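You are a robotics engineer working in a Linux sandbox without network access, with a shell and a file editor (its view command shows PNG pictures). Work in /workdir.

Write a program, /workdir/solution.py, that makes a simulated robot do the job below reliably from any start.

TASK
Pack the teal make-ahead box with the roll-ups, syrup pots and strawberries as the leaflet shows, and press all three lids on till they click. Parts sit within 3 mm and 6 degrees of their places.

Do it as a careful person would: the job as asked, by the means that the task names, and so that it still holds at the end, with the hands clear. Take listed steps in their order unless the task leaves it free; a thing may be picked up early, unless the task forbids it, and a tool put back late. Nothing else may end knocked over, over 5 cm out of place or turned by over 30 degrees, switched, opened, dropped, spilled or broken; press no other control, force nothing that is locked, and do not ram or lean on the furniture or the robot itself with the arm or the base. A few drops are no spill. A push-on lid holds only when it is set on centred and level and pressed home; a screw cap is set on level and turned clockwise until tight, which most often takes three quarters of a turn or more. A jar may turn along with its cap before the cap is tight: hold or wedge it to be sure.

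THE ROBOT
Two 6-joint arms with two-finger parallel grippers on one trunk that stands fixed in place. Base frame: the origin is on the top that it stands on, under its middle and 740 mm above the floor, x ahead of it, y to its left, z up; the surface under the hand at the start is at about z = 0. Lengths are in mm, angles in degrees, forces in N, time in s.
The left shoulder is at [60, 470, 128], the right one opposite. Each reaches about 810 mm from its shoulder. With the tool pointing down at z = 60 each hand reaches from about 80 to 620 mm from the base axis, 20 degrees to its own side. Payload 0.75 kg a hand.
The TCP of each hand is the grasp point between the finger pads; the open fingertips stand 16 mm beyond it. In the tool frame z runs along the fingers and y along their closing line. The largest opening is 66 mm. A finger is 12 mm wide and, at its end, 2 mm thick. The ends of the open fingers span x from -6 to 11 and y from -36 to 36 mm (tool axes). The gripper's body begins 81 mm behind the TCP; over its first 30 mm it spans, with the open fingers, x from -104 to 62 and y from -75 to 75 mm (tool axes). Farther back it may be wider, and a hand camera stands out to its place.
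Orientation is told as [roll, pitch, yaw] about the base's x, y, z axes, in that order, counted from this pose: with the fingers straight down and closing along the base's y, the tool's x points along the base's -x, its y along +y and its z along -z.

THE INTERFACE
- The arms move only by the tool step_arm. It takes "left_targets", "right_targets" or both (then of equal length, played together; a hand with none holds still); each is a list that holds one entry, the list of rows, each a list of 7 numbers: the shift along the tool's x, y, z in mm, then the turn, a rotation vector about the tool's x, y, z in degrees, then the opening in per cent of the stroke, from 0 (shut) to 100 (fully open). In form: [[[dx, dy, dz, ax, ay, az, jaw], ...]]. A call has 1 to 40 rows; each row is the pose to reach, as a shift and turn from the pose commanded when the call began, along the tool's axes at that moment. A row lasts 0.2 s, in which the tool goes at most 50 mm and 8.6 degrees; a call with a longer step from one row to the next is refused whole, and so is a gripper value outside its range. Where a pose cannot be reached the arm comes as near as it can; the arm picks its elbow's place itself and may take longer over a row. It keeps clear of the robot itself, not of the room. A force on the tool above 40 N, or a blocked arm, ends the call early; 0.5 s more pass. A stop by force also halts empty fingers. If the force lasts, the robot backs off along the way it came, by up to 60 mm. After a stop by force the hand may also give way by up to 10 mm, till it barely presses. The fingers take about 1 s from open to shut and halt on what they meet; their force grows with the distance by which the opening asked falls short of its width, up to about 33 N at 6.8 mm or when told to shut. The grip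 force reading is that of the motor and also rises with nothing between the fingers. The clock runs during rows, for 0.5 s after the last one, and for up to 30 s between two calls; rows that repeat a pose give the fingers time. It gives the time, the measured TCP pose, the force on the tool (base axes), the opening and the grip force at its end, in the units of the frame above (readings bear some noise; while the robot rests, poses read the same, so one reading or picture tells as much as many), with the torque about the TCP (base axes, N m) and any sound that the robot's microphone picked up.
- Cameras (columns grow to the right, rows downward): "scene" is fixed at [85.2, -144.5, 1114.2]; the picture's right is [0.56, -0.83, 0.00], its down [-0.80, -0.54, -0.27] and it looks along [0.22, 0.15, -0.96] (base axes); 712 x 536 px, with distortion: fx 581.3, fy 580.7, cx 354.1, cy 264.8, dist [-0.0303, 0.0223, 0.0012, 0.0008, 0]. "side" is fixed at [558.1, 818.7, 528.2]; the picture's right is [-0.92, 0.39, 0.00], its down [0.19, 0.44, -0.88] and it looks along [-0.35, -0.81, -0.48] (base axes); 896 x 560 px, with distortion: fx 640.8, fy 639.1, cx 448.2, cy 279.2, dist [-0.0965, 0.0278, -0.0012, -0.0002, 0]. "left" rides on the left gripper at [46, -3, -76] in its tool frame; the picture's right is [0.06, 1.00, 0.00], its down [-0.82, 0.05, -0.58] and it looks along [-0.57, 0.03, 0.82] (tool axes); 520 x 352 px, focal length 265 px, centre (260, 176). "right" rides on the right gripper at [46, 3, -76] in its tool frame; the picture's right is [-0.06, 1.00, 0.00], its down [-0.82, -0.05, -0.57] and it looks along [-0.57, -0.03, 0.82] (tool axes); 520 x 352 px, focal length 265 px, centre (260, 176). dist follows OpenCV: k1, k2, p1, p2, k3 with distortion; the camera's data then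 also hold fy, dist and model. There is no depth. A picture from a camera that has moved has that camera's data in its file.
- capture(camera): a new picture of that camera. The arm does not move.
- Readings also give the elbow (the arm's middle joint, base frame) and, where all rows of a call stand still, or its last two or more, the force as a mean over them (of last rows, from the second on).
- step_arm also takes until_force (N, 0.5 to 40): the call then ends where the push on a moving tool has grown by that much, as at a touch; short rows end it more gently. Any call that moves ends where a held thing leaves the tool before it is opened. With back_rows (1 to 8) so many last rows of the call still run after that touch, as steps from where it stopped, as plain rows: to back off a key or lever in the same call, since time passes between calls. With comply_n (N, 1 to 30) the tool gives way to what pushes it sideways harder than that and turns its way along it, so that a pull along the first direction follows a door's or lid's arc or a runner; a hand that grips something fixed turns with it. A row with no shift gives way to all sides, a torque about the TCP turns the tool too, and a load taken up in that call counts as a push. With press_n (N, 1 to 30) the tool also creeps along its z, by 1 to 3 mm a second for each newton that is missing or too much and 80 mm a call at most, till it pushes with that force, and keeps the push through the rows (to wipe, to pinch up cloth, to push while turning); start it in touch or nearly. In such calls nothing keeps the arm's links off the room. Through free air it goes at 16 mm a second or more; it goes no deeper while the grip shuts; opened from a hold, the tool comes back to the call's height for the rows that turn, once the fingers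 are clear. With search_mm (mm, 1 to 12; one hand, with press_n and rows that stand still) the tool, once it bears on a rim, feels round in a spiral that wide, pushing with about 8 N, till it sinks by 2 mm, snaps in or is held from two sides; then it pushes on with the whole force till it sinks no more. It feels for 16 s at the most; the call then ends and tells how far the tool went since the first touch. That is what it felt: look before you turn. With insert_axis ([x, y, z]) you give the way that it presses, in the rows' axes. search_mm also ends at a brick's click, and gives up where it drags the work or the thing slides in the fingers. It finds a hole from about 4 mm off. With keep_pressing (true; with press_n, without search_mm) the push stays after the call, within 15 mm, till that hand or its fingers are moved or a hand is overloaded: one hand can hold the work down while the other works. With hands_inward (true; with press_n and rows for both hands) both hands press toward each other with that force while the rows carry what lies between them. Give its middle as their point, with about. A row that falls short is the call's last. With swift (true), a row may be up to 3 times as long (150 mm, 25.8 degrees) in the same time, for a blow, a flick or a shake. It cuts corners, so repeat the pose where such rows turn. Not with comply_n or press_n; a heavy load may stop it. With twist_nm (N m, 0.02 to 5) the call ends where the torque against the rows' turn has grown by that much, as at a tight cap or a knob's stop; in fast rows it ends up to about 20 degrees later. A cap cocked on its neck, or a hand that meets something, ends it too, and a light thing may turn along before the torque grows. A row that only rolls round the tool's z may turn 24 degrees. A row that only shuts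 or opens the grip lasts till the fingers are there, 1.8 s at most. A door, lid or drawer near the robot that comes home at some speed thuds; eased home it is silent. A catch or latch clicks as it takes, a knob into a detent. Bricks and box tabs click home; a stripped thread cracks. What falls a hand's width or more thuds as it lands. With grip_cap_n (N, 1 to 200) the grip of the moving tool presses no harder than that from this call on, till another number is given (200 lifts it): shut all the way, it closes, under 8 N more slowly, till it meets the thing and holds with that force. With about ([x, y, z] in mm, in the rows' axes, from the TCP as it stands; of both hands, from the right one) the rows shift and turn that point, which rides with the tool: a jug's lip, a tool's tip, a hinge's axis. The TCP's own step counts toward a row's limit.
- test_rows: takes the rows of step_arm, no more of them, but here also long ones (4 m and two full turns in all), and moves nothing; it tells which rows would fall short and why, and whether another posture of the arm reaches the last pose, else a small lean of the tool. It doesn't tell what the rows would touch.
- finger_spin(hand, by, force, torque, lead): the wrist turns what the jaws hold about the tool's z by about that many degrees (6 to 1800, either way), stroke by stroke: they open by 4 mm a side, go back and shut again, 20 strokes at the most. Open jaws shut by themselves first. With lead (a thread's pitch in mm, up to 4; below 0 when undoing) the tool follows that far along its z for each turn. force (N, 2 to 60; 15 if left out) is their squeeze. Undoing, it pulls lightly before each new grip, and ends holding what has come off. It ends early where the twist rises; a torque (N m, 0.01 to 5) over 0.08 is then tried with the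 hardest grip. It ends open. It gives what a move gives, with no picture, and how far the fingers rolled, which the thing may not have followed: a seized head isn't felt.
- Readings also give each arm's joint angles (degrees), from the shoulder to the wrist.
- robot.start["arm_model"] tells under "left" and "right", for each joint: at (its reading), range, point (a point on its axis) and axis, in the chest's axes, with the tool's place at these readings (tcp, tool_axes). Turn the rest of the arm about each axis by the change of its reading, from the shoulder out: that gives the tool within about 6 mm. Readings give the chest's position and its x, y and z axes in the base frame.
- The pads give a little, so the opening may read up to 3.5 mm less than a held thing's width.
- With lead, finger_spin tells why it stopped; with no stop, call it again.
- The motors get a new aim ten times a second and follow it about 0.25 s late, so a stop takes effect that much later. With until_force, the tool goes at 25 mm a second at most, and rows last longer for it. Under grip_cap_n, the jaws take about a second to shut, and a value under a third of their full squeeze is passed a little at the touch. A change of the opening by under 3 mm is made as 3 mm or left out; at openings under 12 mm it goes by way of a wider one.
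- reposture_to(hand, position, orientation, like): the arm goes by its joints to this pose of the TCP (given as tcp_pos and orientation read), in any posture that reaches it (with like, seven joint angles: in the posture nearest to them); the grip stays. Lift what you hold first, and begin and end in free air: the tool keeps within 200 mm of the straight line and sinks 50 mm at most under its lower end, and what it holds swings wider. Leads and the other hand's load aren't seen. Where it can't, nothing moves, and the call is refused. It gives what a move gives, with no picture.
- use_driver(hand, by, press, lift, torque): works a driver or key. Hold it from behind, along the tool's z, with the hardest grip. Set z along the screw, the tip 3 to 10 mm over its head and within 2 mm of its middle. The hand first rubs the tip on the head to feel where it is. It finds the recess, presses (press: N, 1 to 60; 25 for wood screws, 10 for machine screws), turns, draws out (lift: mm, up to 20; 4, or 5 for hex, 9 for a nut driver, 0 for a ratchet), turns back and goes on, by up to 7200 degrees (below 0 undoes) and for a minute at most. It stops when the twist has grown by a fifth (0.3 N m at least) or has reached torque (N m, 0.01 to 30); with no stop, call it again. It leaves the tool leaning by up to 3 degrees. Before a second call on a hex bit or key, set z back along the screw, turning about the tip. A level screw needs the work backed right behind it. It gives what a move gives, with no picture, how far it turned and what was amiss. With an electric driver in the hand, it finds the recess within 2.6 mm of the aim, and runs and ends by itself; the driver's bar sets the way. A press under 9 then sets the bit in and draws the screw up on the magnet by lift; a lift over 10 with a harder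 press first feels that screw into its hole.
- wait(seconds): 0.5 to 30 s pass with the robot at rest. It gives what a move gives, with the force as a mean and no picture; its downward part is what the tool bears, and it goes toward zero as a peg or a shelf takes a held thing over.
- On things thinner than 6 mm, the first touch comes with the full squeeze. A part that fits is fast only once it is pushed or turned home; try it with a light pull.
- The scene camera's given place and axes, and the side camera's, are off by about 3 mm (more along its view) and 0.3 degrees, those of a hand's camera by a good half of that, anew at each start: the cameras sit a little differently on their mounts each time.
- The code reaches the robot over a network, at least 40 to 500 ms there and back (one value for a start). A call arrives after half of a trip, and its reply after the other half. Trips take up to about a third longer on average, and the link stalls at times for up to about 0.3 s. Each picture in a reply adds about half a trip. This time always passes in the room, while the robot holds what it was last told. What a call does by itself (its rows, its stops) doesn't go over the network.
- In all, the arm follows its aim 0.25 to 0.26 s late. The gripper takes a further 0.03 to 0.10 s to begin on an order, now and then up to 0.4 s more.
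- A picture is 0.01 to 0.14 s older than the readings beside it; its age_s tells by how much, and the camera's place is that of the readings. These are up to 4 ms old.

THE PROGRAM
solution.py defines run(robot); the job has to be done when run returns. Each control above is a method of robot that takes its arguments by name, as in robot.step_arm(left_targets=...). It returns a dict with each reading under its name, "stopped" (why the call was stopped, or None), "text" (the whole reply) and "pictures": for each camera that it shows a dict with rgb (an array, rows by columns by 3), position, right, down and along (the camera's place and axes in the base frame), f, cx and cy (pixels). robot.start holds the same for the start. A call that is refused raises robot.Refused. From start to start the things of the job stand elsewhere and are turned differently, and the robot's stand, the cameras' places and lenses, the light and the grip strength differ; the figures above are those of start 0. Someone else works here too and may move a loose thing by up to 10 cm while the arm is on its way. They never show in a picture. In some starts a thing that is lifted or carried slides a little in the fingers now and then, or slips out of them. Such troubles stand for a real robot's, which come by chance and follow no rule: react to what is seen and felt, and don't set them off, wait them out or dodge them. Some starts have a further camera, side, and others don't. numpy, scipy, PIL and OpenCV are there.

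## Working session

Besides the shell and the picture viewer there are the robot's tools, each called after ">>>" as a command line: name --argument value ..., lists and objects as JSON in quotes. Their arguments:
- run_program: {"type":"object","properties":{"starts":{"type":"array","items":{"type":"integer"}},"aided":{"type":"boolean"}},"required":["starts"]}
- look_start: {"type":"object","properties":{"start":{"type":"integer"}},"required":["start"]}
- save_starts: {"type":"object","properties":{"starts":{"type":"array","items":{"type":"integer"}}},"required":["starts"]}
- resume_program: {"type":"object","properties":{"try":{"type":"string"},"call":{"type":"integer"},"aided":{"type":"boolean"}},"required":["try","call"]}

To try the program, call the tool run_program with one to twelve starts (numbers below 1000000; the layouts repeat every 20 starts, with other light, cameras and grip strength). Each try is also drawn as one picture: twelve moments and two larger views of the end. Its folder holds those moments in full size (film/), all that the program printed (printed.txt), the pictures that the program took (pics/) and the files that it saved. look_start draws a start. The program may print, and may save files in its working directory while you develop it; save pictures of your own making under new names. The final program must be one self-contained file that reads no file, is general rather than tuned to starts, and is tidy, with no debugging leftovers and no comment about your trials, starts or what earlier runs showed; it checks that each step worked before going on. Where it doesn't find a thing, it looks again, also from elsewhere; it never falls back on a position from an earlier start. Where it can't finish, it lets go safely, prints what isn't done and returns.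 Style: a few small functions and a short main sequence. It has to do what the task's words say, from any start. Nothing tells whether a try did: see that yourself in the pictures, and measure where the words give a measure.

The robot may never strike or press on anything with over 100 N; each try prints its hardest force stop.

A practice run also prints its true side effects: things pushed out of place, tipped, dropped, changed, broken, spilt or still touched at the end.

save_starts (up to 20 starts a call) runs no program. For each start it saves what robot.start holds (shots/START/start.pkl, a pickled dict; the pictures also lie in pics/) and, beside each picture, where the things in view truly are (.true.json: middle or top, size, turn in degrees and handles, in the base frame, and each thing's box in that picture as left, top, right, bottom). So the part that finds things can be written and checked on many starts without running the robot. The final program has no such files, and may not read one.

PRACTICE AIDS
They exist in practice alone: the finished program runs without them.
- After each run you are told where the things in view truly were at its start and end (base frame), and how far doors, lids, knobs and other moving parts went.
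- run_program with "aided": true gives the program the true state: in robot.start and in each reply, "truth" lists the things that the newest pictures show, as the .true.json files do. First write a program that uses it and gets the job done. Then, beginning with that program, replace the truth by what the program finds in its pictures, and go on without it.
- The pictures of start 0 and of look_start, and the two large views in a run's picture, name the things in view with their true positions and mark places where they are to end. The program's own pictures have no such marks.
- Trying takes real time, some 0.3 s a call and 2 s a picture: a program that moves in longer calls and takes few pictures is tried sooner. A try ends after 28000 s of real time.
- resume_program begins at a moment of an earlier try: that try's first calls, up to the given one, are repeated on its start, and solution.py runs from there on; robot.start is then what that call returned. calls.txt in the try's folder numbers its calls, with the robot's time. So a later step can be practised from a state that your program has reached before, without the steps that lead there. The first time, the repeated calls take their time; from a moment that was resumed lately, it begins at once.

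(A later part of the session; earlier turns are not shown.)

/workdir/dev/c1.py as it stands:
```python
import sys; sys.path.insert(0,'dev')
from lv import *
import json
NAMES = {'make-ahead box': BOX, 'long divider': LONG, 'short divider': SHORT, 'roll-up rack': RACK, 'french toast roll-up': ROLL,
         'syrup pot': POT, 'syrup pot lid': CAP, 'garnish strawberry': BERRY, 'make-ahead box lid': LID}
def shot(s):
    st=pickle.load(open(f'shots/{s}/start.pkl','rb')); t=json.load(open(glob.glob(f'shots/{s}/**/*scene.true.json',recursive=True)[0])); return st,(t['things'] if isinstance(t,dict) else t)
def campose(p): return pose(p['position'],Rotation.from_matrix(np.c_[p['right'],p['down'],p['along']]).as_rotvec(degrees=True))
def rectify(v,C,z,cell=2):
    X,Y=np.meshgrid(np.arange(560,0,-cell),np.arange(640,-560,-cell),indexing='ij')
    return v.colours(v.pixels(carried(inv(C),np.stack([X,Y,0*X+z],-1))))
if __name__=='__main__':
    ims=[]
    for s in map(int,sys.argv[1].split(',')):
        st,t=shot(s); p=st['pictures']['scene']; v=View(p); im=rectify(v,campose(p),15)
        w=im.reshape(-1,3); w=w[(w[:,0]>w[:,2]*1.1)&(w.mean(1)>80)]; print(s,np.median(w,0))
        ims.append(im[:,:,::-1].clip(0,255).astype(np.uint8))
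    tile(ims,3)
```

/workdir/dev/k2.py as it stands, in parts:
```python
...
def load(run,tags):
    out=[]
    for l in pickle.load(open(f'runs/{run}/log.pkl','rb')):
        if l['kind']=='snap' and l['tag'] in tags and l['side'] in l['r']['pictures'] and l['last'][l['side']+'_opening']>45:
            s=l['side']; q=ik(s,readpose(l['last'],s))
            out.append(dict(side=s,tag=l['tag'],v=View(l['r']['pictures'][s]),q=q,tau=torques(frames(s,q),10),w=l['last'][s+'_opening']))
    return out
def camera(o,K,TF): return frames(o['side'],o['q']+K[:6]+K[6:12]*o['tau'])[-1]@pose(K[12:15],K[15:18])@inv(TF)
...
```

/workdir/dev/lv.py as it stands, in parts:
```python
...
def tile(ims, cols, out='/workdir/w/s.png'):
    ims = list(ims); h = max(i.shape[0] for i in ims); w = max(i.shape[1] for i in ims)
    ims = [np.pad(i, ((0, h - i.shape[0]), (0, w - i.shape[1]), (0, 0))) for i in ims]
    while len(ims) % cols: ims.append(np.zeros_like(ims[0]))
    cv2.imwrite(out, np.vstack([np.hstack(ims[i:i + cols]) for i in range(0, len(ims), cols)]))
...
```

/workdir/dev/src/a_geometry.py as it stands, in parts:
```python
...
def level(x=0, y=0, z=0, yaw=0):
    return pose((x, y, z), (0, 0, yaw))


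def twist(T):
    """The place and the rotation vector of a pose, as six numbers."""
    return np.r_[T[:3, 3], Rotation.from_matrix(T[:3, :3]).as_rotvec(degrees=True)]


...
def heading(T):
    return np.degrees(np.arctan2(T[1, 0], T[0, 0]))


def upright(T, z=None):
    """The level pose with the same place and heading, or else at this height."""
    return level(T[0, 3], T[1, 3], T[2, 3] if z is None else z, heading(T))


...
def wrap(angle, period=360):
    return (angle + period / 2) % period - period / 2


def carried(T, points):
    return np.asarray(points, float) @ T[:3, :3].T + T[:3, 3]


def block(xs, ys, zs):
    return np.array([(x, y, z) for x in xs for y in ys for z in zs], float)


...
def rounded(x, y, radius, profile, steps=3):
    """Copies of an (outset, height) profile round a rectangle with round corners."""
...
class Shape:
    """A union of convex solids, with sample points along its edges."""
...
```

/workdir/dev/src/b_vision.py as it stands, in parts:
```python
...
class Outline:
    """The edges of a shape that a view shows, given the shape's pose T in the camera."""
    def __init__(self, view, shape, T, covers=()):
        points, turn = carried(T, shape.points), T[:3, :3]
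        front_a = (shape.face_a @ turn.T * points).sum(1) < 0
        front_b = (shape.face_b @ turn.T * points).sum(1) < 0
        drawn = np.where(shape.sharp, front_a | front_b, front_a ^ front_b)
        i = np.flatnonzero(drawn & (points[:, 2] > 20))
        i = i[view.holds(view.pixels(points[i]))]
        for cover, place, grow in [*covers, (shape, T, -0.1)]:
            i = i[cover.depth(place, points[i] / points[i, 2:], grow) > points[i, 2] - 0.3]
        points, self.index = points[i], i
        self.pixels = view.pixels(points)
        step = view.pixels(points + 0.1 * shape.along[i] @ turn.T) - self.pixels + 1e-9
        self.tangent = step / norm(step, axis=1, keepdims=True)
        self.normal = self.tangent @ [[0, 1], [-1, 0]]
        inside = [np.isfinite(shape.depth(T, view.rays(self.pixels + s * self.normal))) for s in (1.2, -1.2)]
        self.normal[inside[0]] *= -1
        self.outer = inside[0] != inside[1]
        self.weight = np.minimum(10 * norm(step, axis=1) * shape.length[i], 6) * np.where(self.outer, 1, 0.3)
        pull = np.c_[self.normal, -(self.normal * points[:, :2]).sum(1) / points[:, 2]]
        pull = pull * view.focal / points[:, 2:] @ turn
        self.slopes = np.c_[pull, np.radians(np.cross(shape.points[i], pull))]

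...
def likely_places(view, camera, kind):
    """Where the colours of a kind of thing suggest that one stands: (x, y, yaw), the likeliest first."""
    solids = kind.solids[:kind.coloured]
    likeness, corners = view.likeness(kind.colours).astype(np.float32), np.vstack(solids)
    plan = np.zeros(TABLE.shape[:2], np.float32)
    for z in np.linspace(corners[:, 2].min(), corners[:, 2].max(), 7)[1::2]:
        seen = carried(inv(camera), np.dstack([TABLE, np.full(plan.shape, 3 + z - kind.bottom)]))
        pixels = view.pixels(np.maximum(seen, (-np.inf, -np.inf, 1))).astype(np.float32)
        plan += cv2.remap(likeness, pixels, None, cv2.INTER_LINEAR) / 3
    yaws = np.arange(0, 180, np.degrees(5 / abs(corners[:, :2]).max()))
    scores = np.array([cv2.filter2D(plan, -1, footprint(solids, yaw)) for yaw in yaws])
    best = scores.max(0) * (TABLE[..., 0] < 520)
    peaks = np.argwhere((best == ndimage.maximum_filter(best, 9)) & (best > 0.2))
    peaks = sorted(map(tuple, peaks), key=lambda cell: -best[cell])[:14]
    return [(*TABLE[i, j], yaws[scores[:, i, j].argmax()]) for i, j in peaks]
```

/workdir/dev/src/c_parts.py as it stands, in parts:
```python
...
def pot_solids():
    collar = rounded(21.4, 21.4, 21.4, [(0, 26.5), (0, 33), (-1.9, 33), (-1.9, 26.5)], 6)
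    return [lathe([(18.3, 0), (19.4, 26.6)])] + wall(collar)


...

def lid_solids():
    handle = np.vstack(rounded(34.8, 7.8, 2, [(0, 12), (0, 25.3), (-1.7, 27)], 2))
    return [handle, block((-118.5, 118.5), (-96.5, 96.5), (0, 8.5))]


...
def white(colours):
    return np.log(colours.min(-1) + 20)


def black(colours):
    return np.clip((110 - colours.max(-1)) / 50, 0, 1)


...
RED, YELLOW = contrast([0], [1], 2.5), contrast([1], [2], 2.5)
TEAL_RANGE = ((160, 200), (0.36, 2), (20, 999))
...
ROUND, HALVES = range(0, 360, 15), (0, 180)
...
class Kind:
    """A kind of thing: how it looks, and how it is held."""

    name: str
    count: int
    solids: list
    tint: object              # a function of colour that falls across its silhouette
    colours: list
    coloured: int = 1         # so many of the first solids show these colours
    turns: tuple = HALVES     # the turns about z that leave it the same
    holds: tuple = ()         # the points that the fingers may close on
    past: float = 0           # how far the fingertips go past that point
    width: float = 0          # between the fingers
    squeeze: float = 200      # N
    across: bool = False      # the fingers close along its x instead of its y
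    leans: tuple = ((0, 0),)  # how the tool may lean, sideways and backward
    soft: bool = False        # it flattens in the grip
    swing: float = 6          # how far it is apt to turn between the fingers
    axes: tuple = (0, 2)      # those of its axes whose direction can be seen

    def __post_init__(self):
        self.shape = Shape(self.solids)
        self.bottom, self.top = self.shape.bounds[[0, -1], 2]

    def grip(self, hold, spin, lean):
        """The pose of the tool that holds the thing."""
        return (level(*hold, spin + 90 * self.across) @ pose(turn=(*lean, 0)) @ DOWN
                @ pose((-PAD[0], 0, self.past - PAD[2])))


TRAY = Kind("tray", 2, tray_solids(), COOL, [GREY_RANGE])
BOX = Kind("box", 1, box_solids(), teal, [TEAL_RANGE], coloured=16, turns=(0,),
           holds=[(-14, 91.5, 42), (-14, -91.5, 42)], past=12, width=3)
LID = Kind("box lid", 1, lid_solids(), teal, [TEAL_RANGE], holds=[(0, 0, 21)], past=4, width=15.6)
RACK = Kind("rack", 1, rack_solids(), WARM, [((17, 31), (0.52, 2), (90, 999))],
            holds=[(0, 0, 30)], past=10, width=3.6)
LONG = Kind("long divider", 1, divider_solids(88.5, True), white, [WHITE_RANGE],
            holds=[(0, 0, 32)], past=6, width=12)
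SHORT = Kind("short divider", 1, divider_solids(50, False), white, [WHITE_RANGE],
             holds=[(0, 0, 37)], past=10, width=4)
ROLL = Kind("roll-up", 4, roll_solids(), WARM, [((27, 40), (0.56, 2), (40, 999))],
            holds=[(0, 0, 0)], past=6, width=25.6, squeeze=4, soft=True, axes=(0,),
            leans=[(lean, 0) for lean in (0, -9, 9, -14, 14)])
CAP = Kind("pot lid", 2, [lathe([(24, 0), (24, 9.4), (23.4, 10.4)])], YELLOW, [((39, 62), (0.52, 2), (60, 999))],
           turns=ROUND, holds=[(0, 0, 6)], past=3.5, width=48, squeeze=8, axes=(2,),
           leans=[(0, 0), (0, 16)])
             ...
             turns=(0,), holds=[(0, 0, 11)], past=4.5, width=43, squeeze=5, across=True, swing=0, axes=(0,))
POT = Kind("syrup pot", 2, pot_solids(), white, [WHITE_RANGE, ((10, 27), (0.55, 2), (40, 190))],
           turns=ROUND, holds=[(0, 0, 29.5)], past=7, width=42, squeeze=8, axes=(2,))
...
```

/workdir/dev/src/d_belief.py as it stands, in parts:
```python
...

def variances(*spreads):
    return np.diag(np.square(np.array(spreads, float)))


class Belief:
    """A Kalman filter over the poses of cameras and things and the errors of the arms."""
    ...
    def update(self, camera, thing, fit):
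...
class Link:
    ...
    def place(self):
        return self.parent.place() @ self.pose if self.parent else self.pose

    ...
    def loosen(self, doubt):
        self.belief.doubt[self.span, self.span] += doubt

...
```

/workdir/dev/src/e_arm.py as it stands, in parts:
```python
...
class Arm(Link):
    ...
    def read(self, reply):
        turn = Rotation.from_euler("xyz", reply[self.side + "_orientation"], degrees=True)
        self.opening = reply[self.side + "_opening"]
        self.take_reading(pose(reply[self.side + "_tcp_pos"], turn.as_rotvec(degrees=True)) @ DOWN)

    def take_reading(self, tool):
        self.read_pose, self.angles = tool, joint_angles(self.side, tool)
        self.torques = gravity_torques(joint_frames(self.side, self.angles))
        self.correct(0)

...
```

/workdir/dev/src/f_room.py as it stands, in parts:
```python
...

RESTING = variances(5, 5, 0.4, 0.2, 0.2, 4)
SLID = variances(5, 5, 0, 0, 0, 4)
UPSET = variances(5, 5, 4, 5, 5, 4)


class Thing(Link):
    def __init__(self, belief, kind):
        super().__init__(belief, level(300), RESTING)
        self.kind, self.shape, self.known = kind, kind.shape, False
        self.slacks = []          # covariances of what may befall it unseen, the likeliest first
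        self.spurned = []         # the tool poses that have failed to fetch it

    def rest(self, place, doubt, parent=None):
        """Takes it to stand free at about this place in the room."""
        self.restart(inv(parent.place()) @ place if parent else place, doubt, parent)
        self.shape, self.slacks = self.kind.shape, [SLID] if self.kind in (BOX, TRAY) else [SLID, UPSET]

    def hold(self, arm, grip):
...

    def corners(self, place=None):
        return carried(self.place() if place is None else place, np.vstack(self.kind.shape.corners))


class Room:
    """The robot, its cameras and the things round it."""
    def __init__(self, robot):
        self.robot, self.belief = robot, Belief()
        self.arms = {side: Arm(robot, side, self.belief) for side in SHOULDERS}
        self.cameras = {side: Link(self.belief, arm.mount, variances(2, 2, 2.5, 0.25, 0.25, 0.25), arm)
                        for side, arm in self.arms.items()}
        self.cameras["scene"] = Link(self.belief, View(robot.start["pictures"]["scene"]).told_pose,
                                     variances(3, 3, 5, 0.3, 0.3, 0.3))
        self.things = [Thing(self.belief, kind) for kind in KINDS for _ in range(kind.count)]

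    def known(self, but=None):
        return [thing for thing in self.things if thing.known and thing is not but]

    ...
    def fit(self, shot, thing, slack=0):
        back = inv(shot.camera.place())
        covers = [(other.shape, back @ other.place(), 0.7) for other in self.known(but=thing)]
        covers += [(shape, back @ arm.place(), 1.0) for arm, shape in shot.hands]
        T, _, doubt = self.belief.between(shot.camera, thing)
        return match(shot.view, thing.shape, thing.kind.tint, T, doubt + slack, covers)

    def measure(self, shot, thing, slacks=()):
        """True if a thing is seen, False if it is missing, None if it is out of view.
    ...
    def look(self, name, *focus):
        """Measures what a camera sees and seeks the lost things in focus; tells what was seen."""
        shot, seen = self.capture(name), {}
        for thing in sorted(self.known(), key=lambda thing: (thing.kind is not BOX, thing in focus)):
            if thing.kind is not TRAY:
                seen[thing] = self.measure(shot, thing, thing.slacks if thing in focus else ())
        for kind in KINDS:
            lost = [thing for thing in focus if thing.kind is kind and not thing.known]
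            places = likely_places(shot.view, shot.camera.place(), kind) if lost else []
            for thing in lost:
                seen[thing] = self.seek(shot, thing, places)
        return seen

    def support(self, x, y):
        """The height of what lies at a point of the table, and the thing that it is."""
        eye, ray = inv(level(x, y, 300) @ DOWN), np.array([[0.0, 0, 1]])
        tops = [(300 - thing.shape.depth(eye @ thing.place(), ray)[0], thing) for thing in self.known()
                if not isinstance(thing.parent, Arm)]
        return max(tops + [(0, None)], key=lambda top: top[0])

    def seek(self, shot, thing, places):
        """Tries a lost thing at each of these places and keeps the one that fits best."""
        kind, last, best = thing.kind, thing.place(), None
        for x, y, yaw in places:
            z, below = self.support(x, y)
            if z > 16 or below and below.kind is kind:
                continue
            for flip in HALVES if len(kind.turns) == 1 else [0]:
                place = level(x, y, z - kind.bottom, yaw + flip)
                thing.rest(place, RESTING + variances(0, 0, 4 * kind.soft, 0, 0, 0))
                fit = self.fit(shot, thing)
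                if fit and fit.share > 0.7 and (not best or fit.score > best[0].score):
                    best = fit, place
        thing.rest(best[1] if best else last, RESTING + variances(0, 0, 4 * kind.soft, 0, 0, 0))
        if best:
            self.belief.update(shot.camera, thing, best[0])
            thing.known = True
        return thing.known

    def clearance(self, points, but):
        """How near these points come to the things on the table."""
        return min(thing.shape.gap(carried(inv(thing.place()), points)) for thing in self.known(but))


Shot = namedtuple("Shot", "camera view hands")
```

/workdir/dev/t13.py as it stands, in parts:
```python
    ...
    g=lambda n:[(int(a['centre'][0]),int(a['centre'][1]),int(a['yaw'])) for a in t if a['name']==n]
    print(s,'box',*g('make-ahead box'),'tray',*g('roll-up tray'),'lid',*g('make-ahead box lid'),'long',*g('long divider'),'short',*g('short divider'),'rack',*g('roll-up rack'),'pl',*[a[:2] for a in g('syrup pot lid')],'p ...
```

View /workdir/w/s.png

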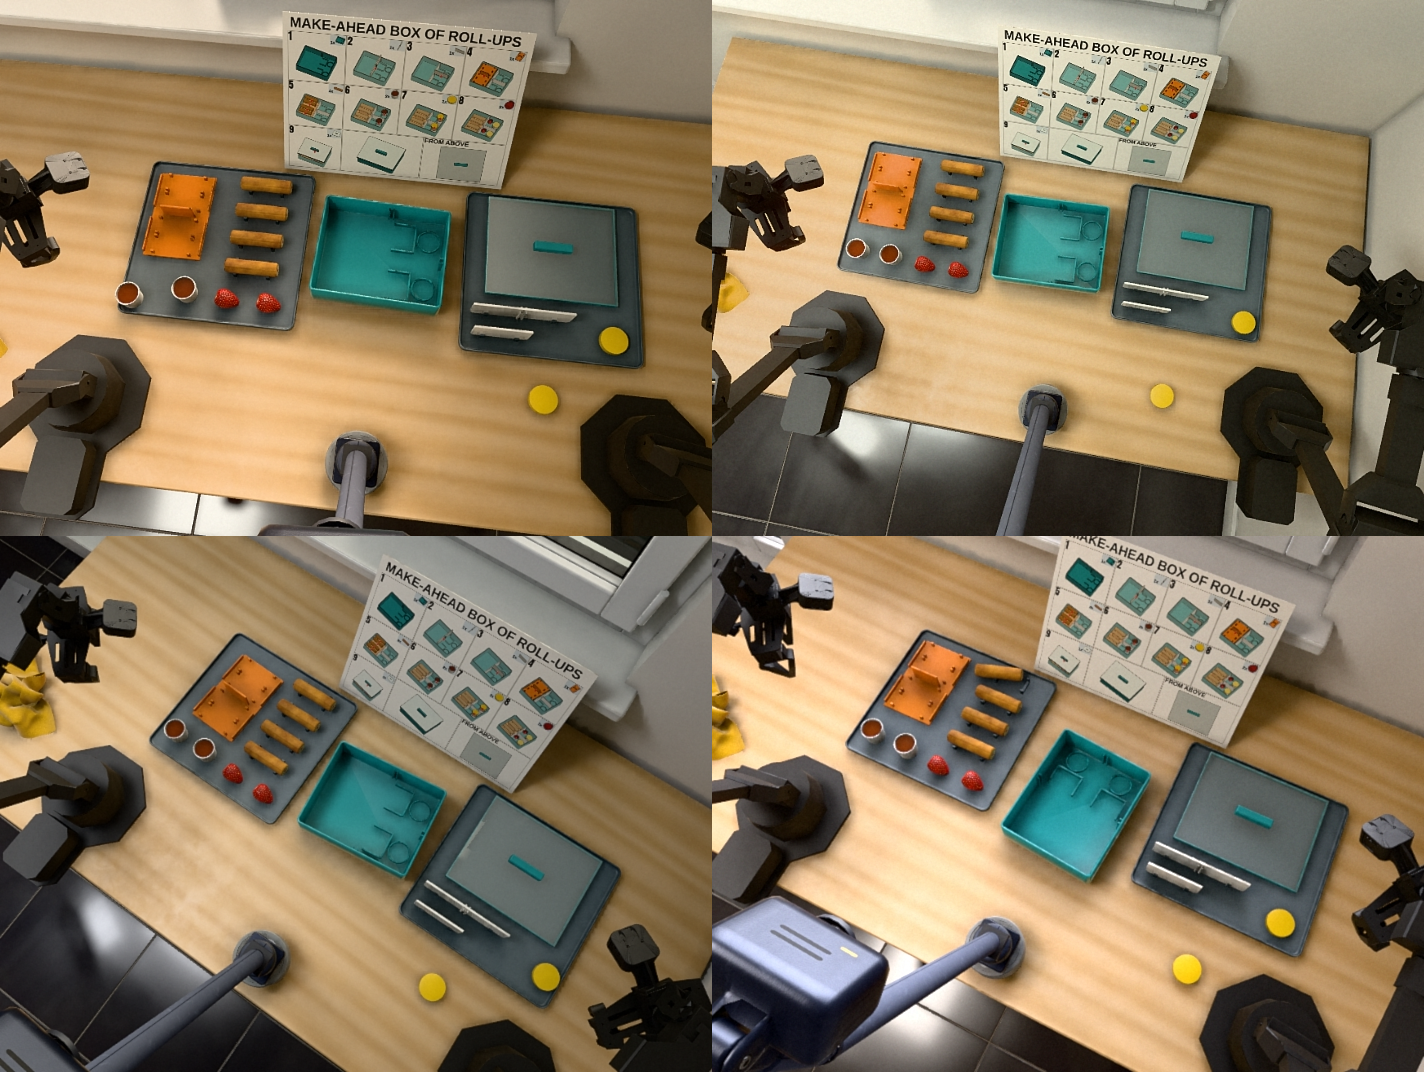

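View /workdir/runs/014_start22/film.png

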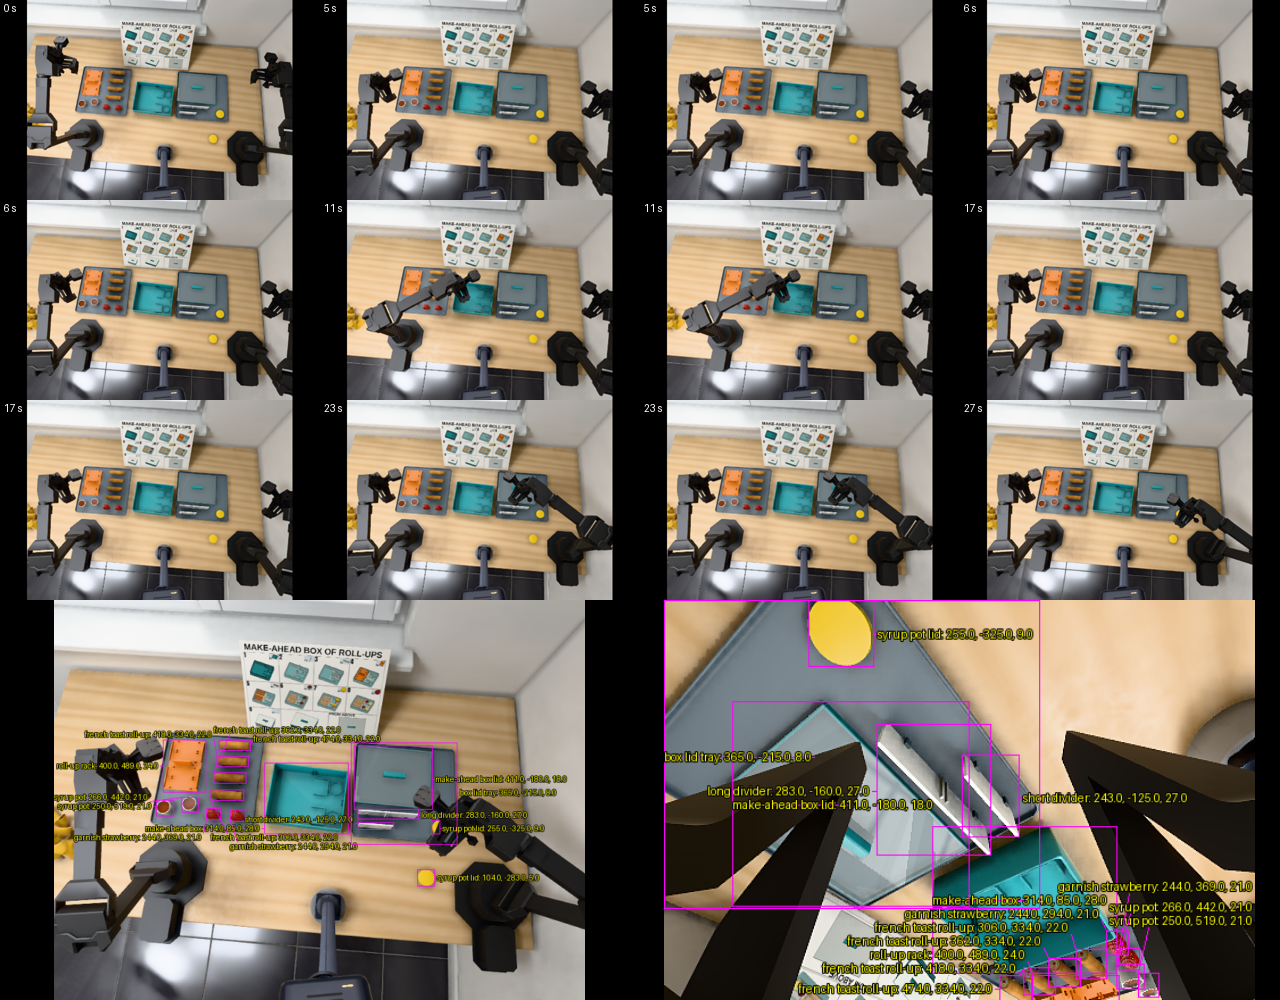

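```bash
cd /workdir; cat > dev/r2.py <<'E'
import sys, time; sys.path.insert(0,'dev')
from c1 import *
NAMES.update({'box lid tray':TRAY,'roll-up tray':TRAY})
class Replay:
    def __init__(s, run):
        s.start, s.out = pickle.load(open(glob.glob(f'runs/{run}/survey.pkl')[0],'rb')); s.k=0
    def capture(s, camera):
        o=s.out[s.k]; p=dict(o['pic']); p['rgb']=cv2.imdecode(p['rgb'],1); return dict(pictures={camera:p})
def truth(rb):
    seen={}
    for o in rb.out:
        t=o['truth']; t=t['things'] if isinstance(t,dict) else t
        for x in t:
            if x['name'] in NAMES: seen[(x['name'],tuple(np.round(np.array(x['centre'])/8)))]=x
    return list(seen.values())
def report(room, tr, only=None):
    out=[]
    for t in room.things:
        if only is not None and t not in only: continue
        if not t.known: out.append(f'{t.kind.name} MISSING'); continue
        c=[x for x in tr if NAMES[x['name']] is t.kind]
        if not c: continue
        P=t.place(); x=min(c,key=lambda x:norm(np.array(x['centre'][:2])-P[:2,3])); e=P[:2,3]-x['centre'][:2]
        y=0 if t.kind.turns is ROUND else wrap(heading(P)-x['yaw'],360/len(t.kind.turns))
        if norm(e)>9 or abs(y)>4: out.append(f'{t.kind.name} ERR {e.round()} {y:.0f}')
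    return out
def go(run, k, name):
    rb=Replay(run); room=Room(rb); rb.k=k
    for s,a in room.arms.items(): a.take_reading(rb.out[k]['arms'][s][0]); a.opening=rb.out[k]['arms'][s][1]
    return rb, room
if __name__=='__main__':
    for f in sorted(glob.glob('runs/01[14-9]_*/survey.pkl')):
        run=f.split('/')[1]; rb,room=go(run,0,'scene'); t0=time.time(); room.look('scene',*room.things)
        print(run, '%.1fs'%(time.time()-t0), report(room,truth(rb)))
E
python3 dev/r2.py; python3 - <<'E'
import pickle
for s in range(20):
    st=pickle.load(open(f'/workdir/shots/{s}/start.pkl','rb')); print(s, st['left_tcp_pos'], st['left_orientation'], st['right_tcp_pos'], st['right_orientation'], st['right_elbow'])
E
```

```text
011_start0 9.4s ['box MISSING', 'box lid MISSING', 'strawberry ERR [-0.  2.] -9', 'strawberry ERR [-0.  2.] -10', 'syrup pot MISSING', 'syrup pot MISSING']
011_start1 10.5s ['tray ERR [-14.   2.] 0', 'box MISSING', 'box lid MISSING', 'rack ERR [-12.   4.] 1', 'roll-up ERR [-9.  4.] 1', 'roll-up ERR [-10.   3.] 1', 'roll-up ERR [-9.  4.] 1', 'roll-up ERR [-9.  4.] 1', 'strawberry MISSING', 'strawberry MISSING', 'syrup pot MISSING', 'syrup pot MISSING']
014_start23 9.2s ['tray ERR [-20.   5.] 1', 'tray ERR [-10.   2.] 1', 'box ERR [-12.   5.] 0', 'box lid MISSING', 'rack ERR [-17.   7.] 1', 'roll-up ERR [-14.   6.] 1', 'roll-up ERR [-14.   7.] 1', 'roll-up ERR [-14.   8.] 1', 'roll-up ERR [-14.   7.] 1', 'pot lid ERR [-10.  -1.] 0', 'strawberry MISSING', 'strawberry MISSING', 'long divider MISSING', 'short divider ERR [-11.   2.] 0', 'syrup pot MISSING', 'syrup pot MISSING']
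014_start24 11.5s ['tray MISSING', 'box lid MISSING', 'strawberry MISSING', 'syrup pot MISSING', 'syrup pot MISSING']
014_start25 10.2s ['box MISSING', 'box lid MISSING', 'strawberry ERR [1. 2.] -9', 'strawberry ERR [1. 1.] -10', 'syrup pot MISSING', 'syrup pot MISSING']
014_start26 10.7s ['box MISSING', 'box lid MISSING', 'roll-up ERR [ 1. 10.] -1', 'roll-up ERR [ 0. 10.] -0', 'roll-up ERR [1. 9.] -0', 'strawberry ERR [-1.  7.] -14', 'strawberry ERR [-2.  6.] -13', 'syrup pot MISSING', 'syrup pot MISSING']
014_start28 11.6s ['tray ERR [16.  1.] 0', 'tray ERR [8. 4.] 1', 'box ERR [10.  3.] 0', 'box lid MISSING', 'rack ERR [9. 5.] 1', 'roll-up ERR [12.  8.] 1', 'roll-up ERR [10.  7.] 1', 'roll-up ERR [11.  8.] 1', 'roll-up ERR [11.  8.] 1', 'pot lid ERR [15.  1.] 0', 'pot lid ERR [14. -1.] 0', 'strawberry ERR [10.  3.] 14', 'strawberry ERR [8. 2.] 14', 'long divider ERR [14.  2.] 1', 'short divider ERR [13.  1.] 0', 'syrup pot MISSING', 'syrup pot MISSING']
014_start30 8.6s ['tray ERR [-17.   4.] 0', 'tray ERR [-9.  1.] 1', 'box ERR [-13.   4.] 1', 'box lid MISSING', 'rack ERR [-15.   7.] -0', 'roll-up ERR [-12.   7.] 1', 'roll-up ERR [-12.   8.] 1', 'roll-up ERR [-13.   7.] 1', 'roll-up ERR [-12.   8.] 1', 'pot lid ERR [-11.  -1.] 0', 'strawberry ERR [-15.   5.] -10', 'strawberry ERR [-14.   4.] -10', 'long divider ERR [-9.  1.] 0', 'short divider ERR [-10.   2.] 1', 'syrup pot MISSING', 'syrup pot MISSING']
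0 [266.6, 233.3, 326.0] [0.7, 0.5, -0.2] [352.3, -32.6, 222.1] [-0.3, 0.2, 0.2] [201.0, -258.9, 297.9]
1 [331.1, 254.9, 276.8] [0.4, 0.5, -0.2] [344.6, -75.3, 219.6] [-0.7, 0.7, 0.3] [173.9, -312.1, 364.0]
2 [266.7, 369.9, 346.8] [0.4, 0.4, 0.1] [395.5, -470.8, 203.4] [-0.2, 0.8, 0.1] [99.8, -470.0, 431.0]
3 [429.8, 332.0, 221.5] [0.3, 0.7, -0.1] [352.2, -32.9, 219.2] [-0.8, 0.5, 0.1] [201.9, -257.9, 295.9]
4 [405.2, 323.1, 250.7] [0.4, 0.7, -0.1] [287.9, -18.0, 219.5] [-0.8, 0.5, -0.1] [158.9, -274.1, 341.0]
5 [342.3, 238.3, 222.3] [0.5, 0.8, -0.2] [288.0, -27.6, 258.0] [-0.7, 0.4, 0.2] [164.9, -267.1, 330.9]
6 [412.9, 304.7, 221.1] [0.3, 0.8, -0.1] [347.1, -63.9, 219.3] [-0.8, 0.6, 0.2] [180.0, -300.1, 351.9]
7 [349.1, 474.4, 251.1] [0.0, 0.7, -0.2] [395.7, -469.6, 203.2] [-0.1, 0.8, 0.0] [100.0, -470.2, 431.1]
8 [308.0, 283.4, 297.6] [0.5, 0.6, 0.0] [287.6, -23.2, 220.0] [-0.9, 0.5, 0.3] [156.9, -279.0, 346.0]
9 [326.3, 378.2, 296.1] [0.3, 0.7, -0.1] [395.6, -469.8, 203.3] [-0.1, 0.8, 0.2] [100.0, -469.9, 430.9]
10 [310.7, 422.7, 279.0] [0.2, 0.6, 0.0] [288.6, -8.4, 219.4] [-0.8, 0.4, 0.2] [164.0, -260.9, 325.0]
11 [300.0, 291.8, 279.0] [0.5, 0.6, -0.1] [346.3, -65.4, 219.7] [-0.7, 0.6, 0.3] [179.2, -302.1, 353.8]
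12 [358.7, 329.8, 244.3] [0.4, 0.7, -0.1] [285.2, -45.5, 250.7] [-0.8, 0.5, 0.2] [152.9, -296.1, 361.9]
13 [392.8, 323.8, 222.5] [0.5, 0.8, -0.1] [287.9, -23.7, 220.6] [-0.7, 0.6, 0.3] [157.0, -280.0, 347.1]
14 [294.0, 433.9, 298.5] [0.1, 0.7, 0.1] [395.8, -470.6, 203.4] [-0.1, 0.7, 0.1] [100.0, -470.2, 430.9]
15 [324.1, 264.1, 283.1] [0.6, 0.6, -0.1] [348.1, -57.5, 219.6] [-0.7, 0.6, 0.3] [184.1, -293.1, 345.0]
16 [306.8, 352.1, 254.5] [0.4, 0.5, 0.0] [289.3, 5.6, 219.2] [-0.7, 0.4, 0.1] [173.9, -234.0, 286.2]
17 [282.9, 213.0, 315.7] [0.6, 0.5, -0.1] [289.0, -12.7, 220.3] [-0.9, 0.5, 0.2] [161.9, -265.9, 331.9]
18 [324.0, 494.7, 250.1] [0.1, 0.7, 0.0] [395.3, -469.2, 203.4] [0.0, 0.8, 0.0] [100.0, -470.1, 431.0]
19 [393.9, 360.9, 276.5] [0.1, 0.7, -0.1] [287.9, -23.0, 220.1] [-0.9, 0.5, 0.2] [157.9, -279.0, 346.2]
```

```bash
cd /workdir; cat > dev/r3.py <<'E'
import sys, time; sys.path.insert(0,'dev')
from r2 import *
ims=[]
for f in sorted(glob.glob('runs/01[14-9]_*/survey.pkl')):
    run=f.split('/')[1]; rb,room=go(run,0,'scene'); tr=truth(rb); shot=room.capture('scene'); C0=shot.camera.place().copy()
    # things at the truth, exact
    for t in room.things:
        c=[x for x in tr if NAMES[x['name']] is t.kind]; k=[o for o in room.things if o.kind is t.kind].index(t)
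        if k<len(c):
            x=c[k]; z=9.2 if t.kind is ROLL else 0 if x['foot_top_z'][0]<2 else 4.3
            t.rest(level(*x['centre'][:2],z-t.kind.bottom,x['yaw']),variances(.4,.4,.4,.1,.1,.3)); t.known=True
    shot.camera.loosen(variances(5,5,5,.5,.5,.3))
    for k in (RACK,ROLL,CAP,BOX,LONG,SHORT):
        for t in room.known():
            if t.kind is k: room.measure(shot,t)
    print(run,'cam',twist(inv(C0)@shot.camera.place()))
    line=[]
    for t in room.known():
        ft=room.fit(shot,t,SLID)
        if ft is None: continue
        e=twist(inv(t.place())@shot.camera.place()@ft.pose)
        line.append(f'{t.kind.name[:8]} {ft.share:.2f}/{ft.score:.2f}'+(str(e[[0,1,2,5]].round(1)) if abs(e).max()>1.5 else ''))
    print('   ',' '.join(line))
    v=shot.view; im=cv2.resize(v.image.clip(0,255).astype(np.uint8)[:,:,::-1],None,fx=2.5,fy=2.5,interpolation=cv2.INTER_CUBIC); P=[]
    for t in room.known():
        o=Outline(v,t.shape,inv(shot.camera.place())@t.place()); P.append(o.pixels)
        for p,out in zip(o.pixels,o.outer): cv2.circle(im,tuple(np.round(((p+.5)*2.5-.5)*4).astype(int)),3,(0,0,255) if out else (255,0,255),-1,shift=2)
    P=np.vstack(P)*2.5; a=(P.min(0)-10).astype(int).clip(0); b=(P.max(0)+10).astype(int); ims.append(im[a[1]:b[1],a[0]:b[0]])
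tile([ims[2],ims[7]],1)
E
python3 dev/r3.py
```

```text
011_start0 cam [ 1.12  0.06 -6.11  0.06 -0.06  0.05]
    tray 0.95/0.89[ 1.7 -0.6 -0.4 -0. ] tray 1.00/0.96[ 0.2 -0.9  1.8 -0. ] box 0.66/0.66[ 0.1  1.5 -5.2 -0.3] box lid 0.23/0.24[ 7.4  0.8  0.2 -0.1] rack 0.85/0.73 roll-up 0.96/0.94 roll-up 0.93/0.92 roll-up 0.91/0.89 roll-up 0.88/0.88 pot lid 1.00/1.00 pot lid 0.96/0.92 strawber 1.00/1.00 strawber 0.99/0.99 long div 0.88/0.88 short di 0.95/0.95 syrup po 0.33/0.45[-4.   1.1  0.6  0. ] syrup po 0.27/0.40[-3.2  0.7  0.5  0. ]
011_start1 cam [ 1.35  1.46 -6.62  0.04 -0.08 -0.02]
    tray 0.94/0.92[ 0.9 -0.8  2.7 -0.1] tray 0.97/0.94[-0.5 -1.2  1.9  0. ] box 0.79/0.74[ 1.9  1.8 -5.2 -0.2] box lid 0.51/0.55[-2.4 -2.5  7.  -0.3] rack 0.94/0.82[-2.5  0.5  0.1  0.1] roll-up 0.97/0.97 roll-up 0.96/0.96 roll-up 0.96/0.96[-1.5  0.2 -0.1  0.7] roll-up 0.96/0.96 pot lid 0.96/0.90[ 2.2 -0.   0.3 -0. ] pot lid 0.98/0.93[-0.8 -2.2  0.5  0. ] strawber 0.97/0.97 strawber 0.98/0.98 long div 0.89/0.88 short di 0.95/0.94 syrup po 0.26/0.43[3.2 1.3 0.4 0. ] syrup po 0.17/0.37[-2.4 -0.4  0.2  0. ]
014_start23 cam [ 0.67  1.51 -4.88  0.24  0.08  0.16]
    tray 0.95/0.94[ 1.8 -0.3  0.3  0. ] tray 0.99/0.96 box 0.76/0.76[-0.5  1.3 -2.5 -0.3] box lid 0.37/0.43[-5.9 -1.5  2.9  0.1] rack 0.87/0.75 roll-up 0.96/0.95 roll-up 0.94/0.94 roll-up 0.96/0.95 roll-up 0.96/0.95 pot lid 0.97/0.94 pot lid 0.97/0.90 strawber 0.94/0.94 strawber 0.98/0.98 long div 0.90/0.89 short di 0.93/0.94 syrup po 0.23/0.40[-2.1 -0.5  0.4  0. ] syrup po 0.27/0.44[-1.8 -0.   0.2  0. ]
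014_start24 cam [-1.22 -0.06 -6.55  0.17 -0.02  0.07]
    tray 0.96/0.95 tray 0.98/0.97[ 0.6 -1.8  0.3 -0. ] box 0.88/0.84[-0.6  0.6 -1.6 -0.1] box lid 0.12/0.16[ 7.3  0.1  1.1 -0.3] rack 0.79/0.71 roll-up 0.99/0.97 roll-up 0.95/0.93 roll-up 0.98/0.96 roll-up 0.98/0.96 pot lid 0.99/0.99 pot lid 0.97/0.92 strawber 0.98/0.98 strawber 0.99/0.99 long div 0.85/0.86 short di 0.96/0.96 syrup po 0.26/0.40 syrup po 0.23/0.40[-1.8  0.2  0.3 -0. ]
014_start25 cam [-6.09 -0.44 -4.4  -0.14  0.21  0.15]
    tray 0.99/0.96[ 2.2 -1.8  2.7 -0.1] tray 0.97/0.97[ 0.3 -2.   1.2 -0. ] box 0.77/0.74[ 0.7 -0.7 -4.6  0.1] box lid 0.52/0.56[ 0.2 -3.4  6.5 -0. ] rack 0.81/0.73 roll-up 0.90/0.90 roll-up 0.93/0.92[-1.7  0.6  0.  -0.1] roll-up 0.94/0.92 roll-up 0.94/0.93 pot lid 0.94/0.92 pot lid 0.94/0.89[2.6 0.3 0.4 0. ] strawber 0.99/0.99 strawber 1.00/1.00 long div 0.93/0.90 short di 0.94/0.92 syrup po 0.39/0.50[-3.6  0.3  0.6 -0. ] syrup po 0.31/0.43[-3.4  0.1  0.5  0.1]
014_start26 cam [ 0.28 -1.74 -4.91 -0.05  0.16  0.09]
    tray 0.97/0.95[ 1.4 -1.2  2.  -0. ] tray 1.00/1.00 box 0.61/0.69[-0.7  0.  -3.5  0.5] box lid 0.46/0.45[ 5.7 -3.7  6.1  0.2] rack 0.91/0.78 roll-up 0.95/0.93 roll-up 0.94/0.93 roll-up 0.93/0.92 roll-up 0.95/0.93 pot lid 0.96/0.96 pot lid 0.98/0.95 strawber 1.00/1.00 strawber 1.00/1.00 long div 0.87/0.87 short di 0.95/0.95 syrup po 0.28/0.43[-2.3  0.2  0.3 -0. ] syrup po 0.12/0.31[-1.4 -2.4  0.3  0. ]
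014_start28 cam [-1.18 -2.29 -3.95 -0.08  0.01  0.03]
    tray 0.97/0.97[ 1.2 -0.4  1.5  0. ] tray 0.93/0.93 box 0.90/0.86[-1.3 -0.3 -2.8 -0.1] box lid 0.35/0.37 rack 0.92/0.81 roll-up 0.90/0.89 roll-up 0.84/0.83 roll-up 0.82/0.82 roll-up 0.86/0.85 pot lid 0.98/0.98 pot lid 1.00/1.00 strawber 1.00/1.00 strawber 1.00/1.00 long div 0.86/0.77 short di 0.97/0.97 syrup po 0.14/0.28[-2.4 -0.6  0.4  0. ] syrup po 0.07/0.21[-2.2 -0.8  0.3  0. ]
014_start30 cam [ 2.09  0.5   1.43  0.    0.01 -0.06]
    tray 0.99/0.96 tray 0.92/0.89[ 2.6 -0.3  0.  -0. ] box 0.77/0.77[-0.  -1.  -2.6  0.4] box lid 0.35/0.36[-0.  -3.2  5.1 -0.1] rack 0.82/0.71 roll-up 0.91/0.90 roll-up 0.87/0.86 roll-up 0.97/0.96 roll-up 0.88/0.88 pot lid 0.92/0.92 pot lid 0.98/0.94[-0.8  1.7  0.4  0. ] strawber 1.00/1.00 strawber 0.98/0.98 long div 0.87/0.87 short di 0.94/0.94 syrup po 0.23/0.37[-2.9  0.9  0.4 -0. ] syrup po 0.07/0.25[-2.4  0.2  0.2 -0. ]
```

View /workdir/w/s.png

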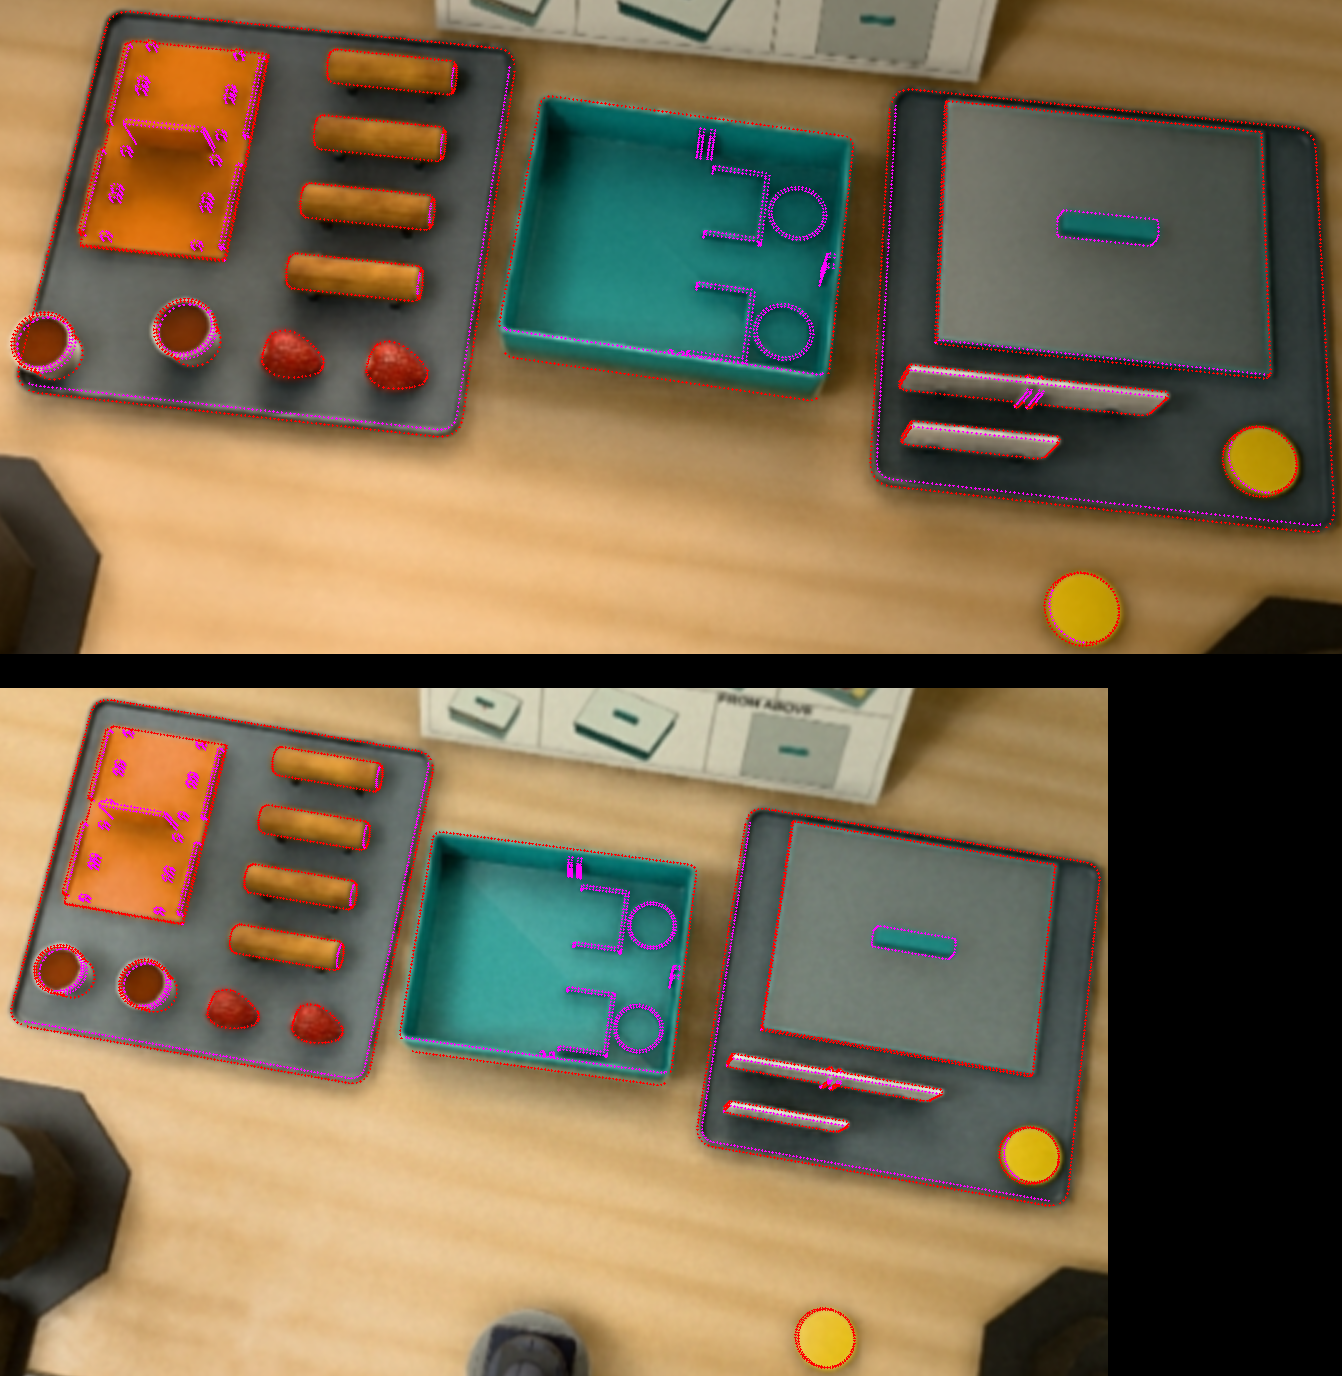

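```bash
cd /workdir; python3 - <<'E'
def sub(f, a, b):
    s=open(f).read(); assert s.count(a)==1, (f,a); open(f,'w').write(s.replace(a,b))
f='/workdir/dev/src/b_vision.py'
sub(f,"for s in (1.2, -1.2)]","for s in (0.6, -0.6)]")
sub(f,"key=lambda cell: -best[cell])[:14]","key=lambda cell: -best[cell])[:kind.count + 6]")
f='/workdir/dev/src/c_parts.py'
sub(f,'''def lid_solids():
    handle = np.vstack(rounded(34.8, 7.8, 2, [(0, 12), (0, 25.3), (-1.7, 27)], 2))
    return [handle, block((-118.5, 118.5), (-96.5, 96.5), (0, 8.5))]
''','''def handle_solids():
    return [np.vstack(rounded(34.8, 7.8, 2, [(0, 12), (0, 25.3), (-1.7, 27)], 2))]
''')
sub(f,'''LID = Kind("box lid", 1, lid_solids(), teal, [TEAL_RANGE], holds=[(0, 0, 21)], past=4, width=15.6)''',
'''LID = Kind("box lid", 1, handle_solids(), teal, [TEAL_RANGE], holds=[(0, 0, 21)], past=4, width=15.6,
           clear=[block((-118.5, 118.5), (-96.5, 96.5), (0, 12))])''')
sub(f,'''    turns: tuple''','''    clear: tuple = ()         # further solids, which are see-through
    turns: tuple''')
sub(f,'''        self.shape = Shape(self.solids)
        self.bottom, self.top = self.shape.bounds[[0, -1], 2]
''','''        self.shape = Shape(self.solids)
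        self.body = Shape([*self.solids, *self.clear]) if self.clear else self.shape
        self.bottom, self.top = self.body.bounds[[0, -1], 2]

    def doubt(self, shift, rise, tilt):
        """A covariance of its pose, with a yaw that moves its ends about as far as the shift."""
        yaw = 0 if self.turns is ROUND else np.degrees(0.8 * shift / abs(self.shape.bounds[:, :2]).max())
        return variances(shift, shift, rise, tilt, tilt, yaw + 0.1)
''')
sub(f,'''def black(colours):''','''def syrupy(colours):
    return white(colours) + 1.2 * RED(colours)


def black(colours):''')
sub(f,"pot_solids(), white,","pot_solids(), syrupy,")
f='/workdir/dev/src/d_belief.py'
sub(f,'''def variances(*spreads):
    return np.diag(np.square(np.array(spreads, float)))


''','')
sub('/workdir/dev/src/a_geometry.py','''def block(xs''','''def variances(*spreads):
    return np.diag(np.square(np.array(spreads, float)))


def block(xs''')
f='/workdir/dev/src/f_room.py'
sub(f,'''RESTING = variances(5, 5, 0.4, 0.2, 0.2, 4)
SLID = variances(5, 5, 0, 0, 0, 4)
UPSET = variances(5, 5, 4, 5, 5, 4)
''','''Shot = namedtuple("Shot", "camera view hands")
''')
sub(f,'''

Shot = namedtuple("Shot", "camera view hands")
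''' if False else '''self.known(but))


Shot = namedtuple("Shot", "camera view hands")
''','''self.known(but))
''')
sub(f,"level(300), RESTING)","level(300), np.zeros((6, 6)))")
sub(f,'''        self.shape, self.slacks = self.kind.shape, [SLID] if self.kind in (BOX, TRAY) else [SLID, UPSET]
''','''        self.shape, self.slacks = self.kind.shape, [self.kind.doubt(5, 0, 0)]
        if self.kind is not BOX:
            self.slacks.append(self.kind.doubt(5, 4, 5))
''')
sub(f,'''
    def corners(self, place=None):
        return carried(self.place() if place is None else place, np.vstack(self.kind.shape.corners))
''','')
sub(f,'''            if thing.kind is not TRAY:
''','''            if name in self.arms and thing.kind is not TRAY:
''')
s=open(f).read(); a=s.index('    def seek('); b=s.index('    def clearance(')
s=s[:a]+'''    def seek(self, shot, thing, places):
        """Tries a lost thing at each of these places and keeps the one that fits best."""
        kind, last, found = thing.kind, thing.place(), []
        doubt = kind.doubt(5, 2.5 if kind is ROLL else 0.4, 0.2)
        for (x, y, yaw), flip in product(places, HALVES if len(kind.turns) == 1 else [0]):
            floor, below = self.support(x, y)
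            if floor < 16 and not (below and below.kind is kind):
                z = floor - kind.bottom + 3 * (kind is ROLL and floor > 0)
                thing.rest(level(x, y, z, yaw + flip), doubt)
                fit = self.fit(shot, thing)
                if fit and fit.share > 0.6:
                    found.append((fit.score, z, fit))
        if not found:
            thing.rest(last, doubt)
            return False
        _, z, fit = max(found, key=lambda entry: entry[0])
        thing.rest(upright(shot.camera.place() @ fit.pose, z), doubt)
        if shot.camera.parent:
            thing.loosen(kind.doubt(30, 0, 0))
            self.belief.update(shot.camera, thing, fit)
        thing.known = True
        return True

'''+s[b:].replace('thing.shape.gap','thing.kind.body.gap')
open(f,'w').write(s)
sub(f,"variances(3, 3, 5, 0.3, 0.3, 0.3))","variances(0, 0, 10, 0, 0, 0))")
E
python3 dev/r2.py
```

```text
011_start0 8.3s ['strawberry ERR [-1. -1.] -5', 'strawberry ERR [-1. -1.] -5']
011_start1 7.6s ['strawberry MISSING', 'strawberry MISSING', 'syrup pot MISSING']
014_start23 7.2s ['strawberry ERR [-3.  3.] 144', 'strawberry ERR [-3.  4.] 143', 'long divider MISSING', 'syrup pot MISSING']
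014_start24 7.9s ['tray ERR [-13.  -3.] -90', 'syrup pot MISSING', 'syrup pot MISSING']
014_start25 7.4s ['strawberry ERR [2. 0.] -5', 'strawberry ERR [1. 0.] -5']
014_start26 8.5s ['box ERR [7. 9.] 0', 'strawberry ERR [-3.  2.] -7', 'strawberry ERR [-3.  3.] -8', 'syrup pot MISSING']
014_start28 8.2s ['strawberry ERR [ 0. -1.] -7', 'strawberry ERR [ 0. -1.] 9', 'syrup pot MISSING', 'syrup pot MISSING']
014_start30 7.7s ['strawberry ERR [0. 4.] -5', 'strawberry ERR [0. 3.] -5', 'syrup pot MISSING']
```

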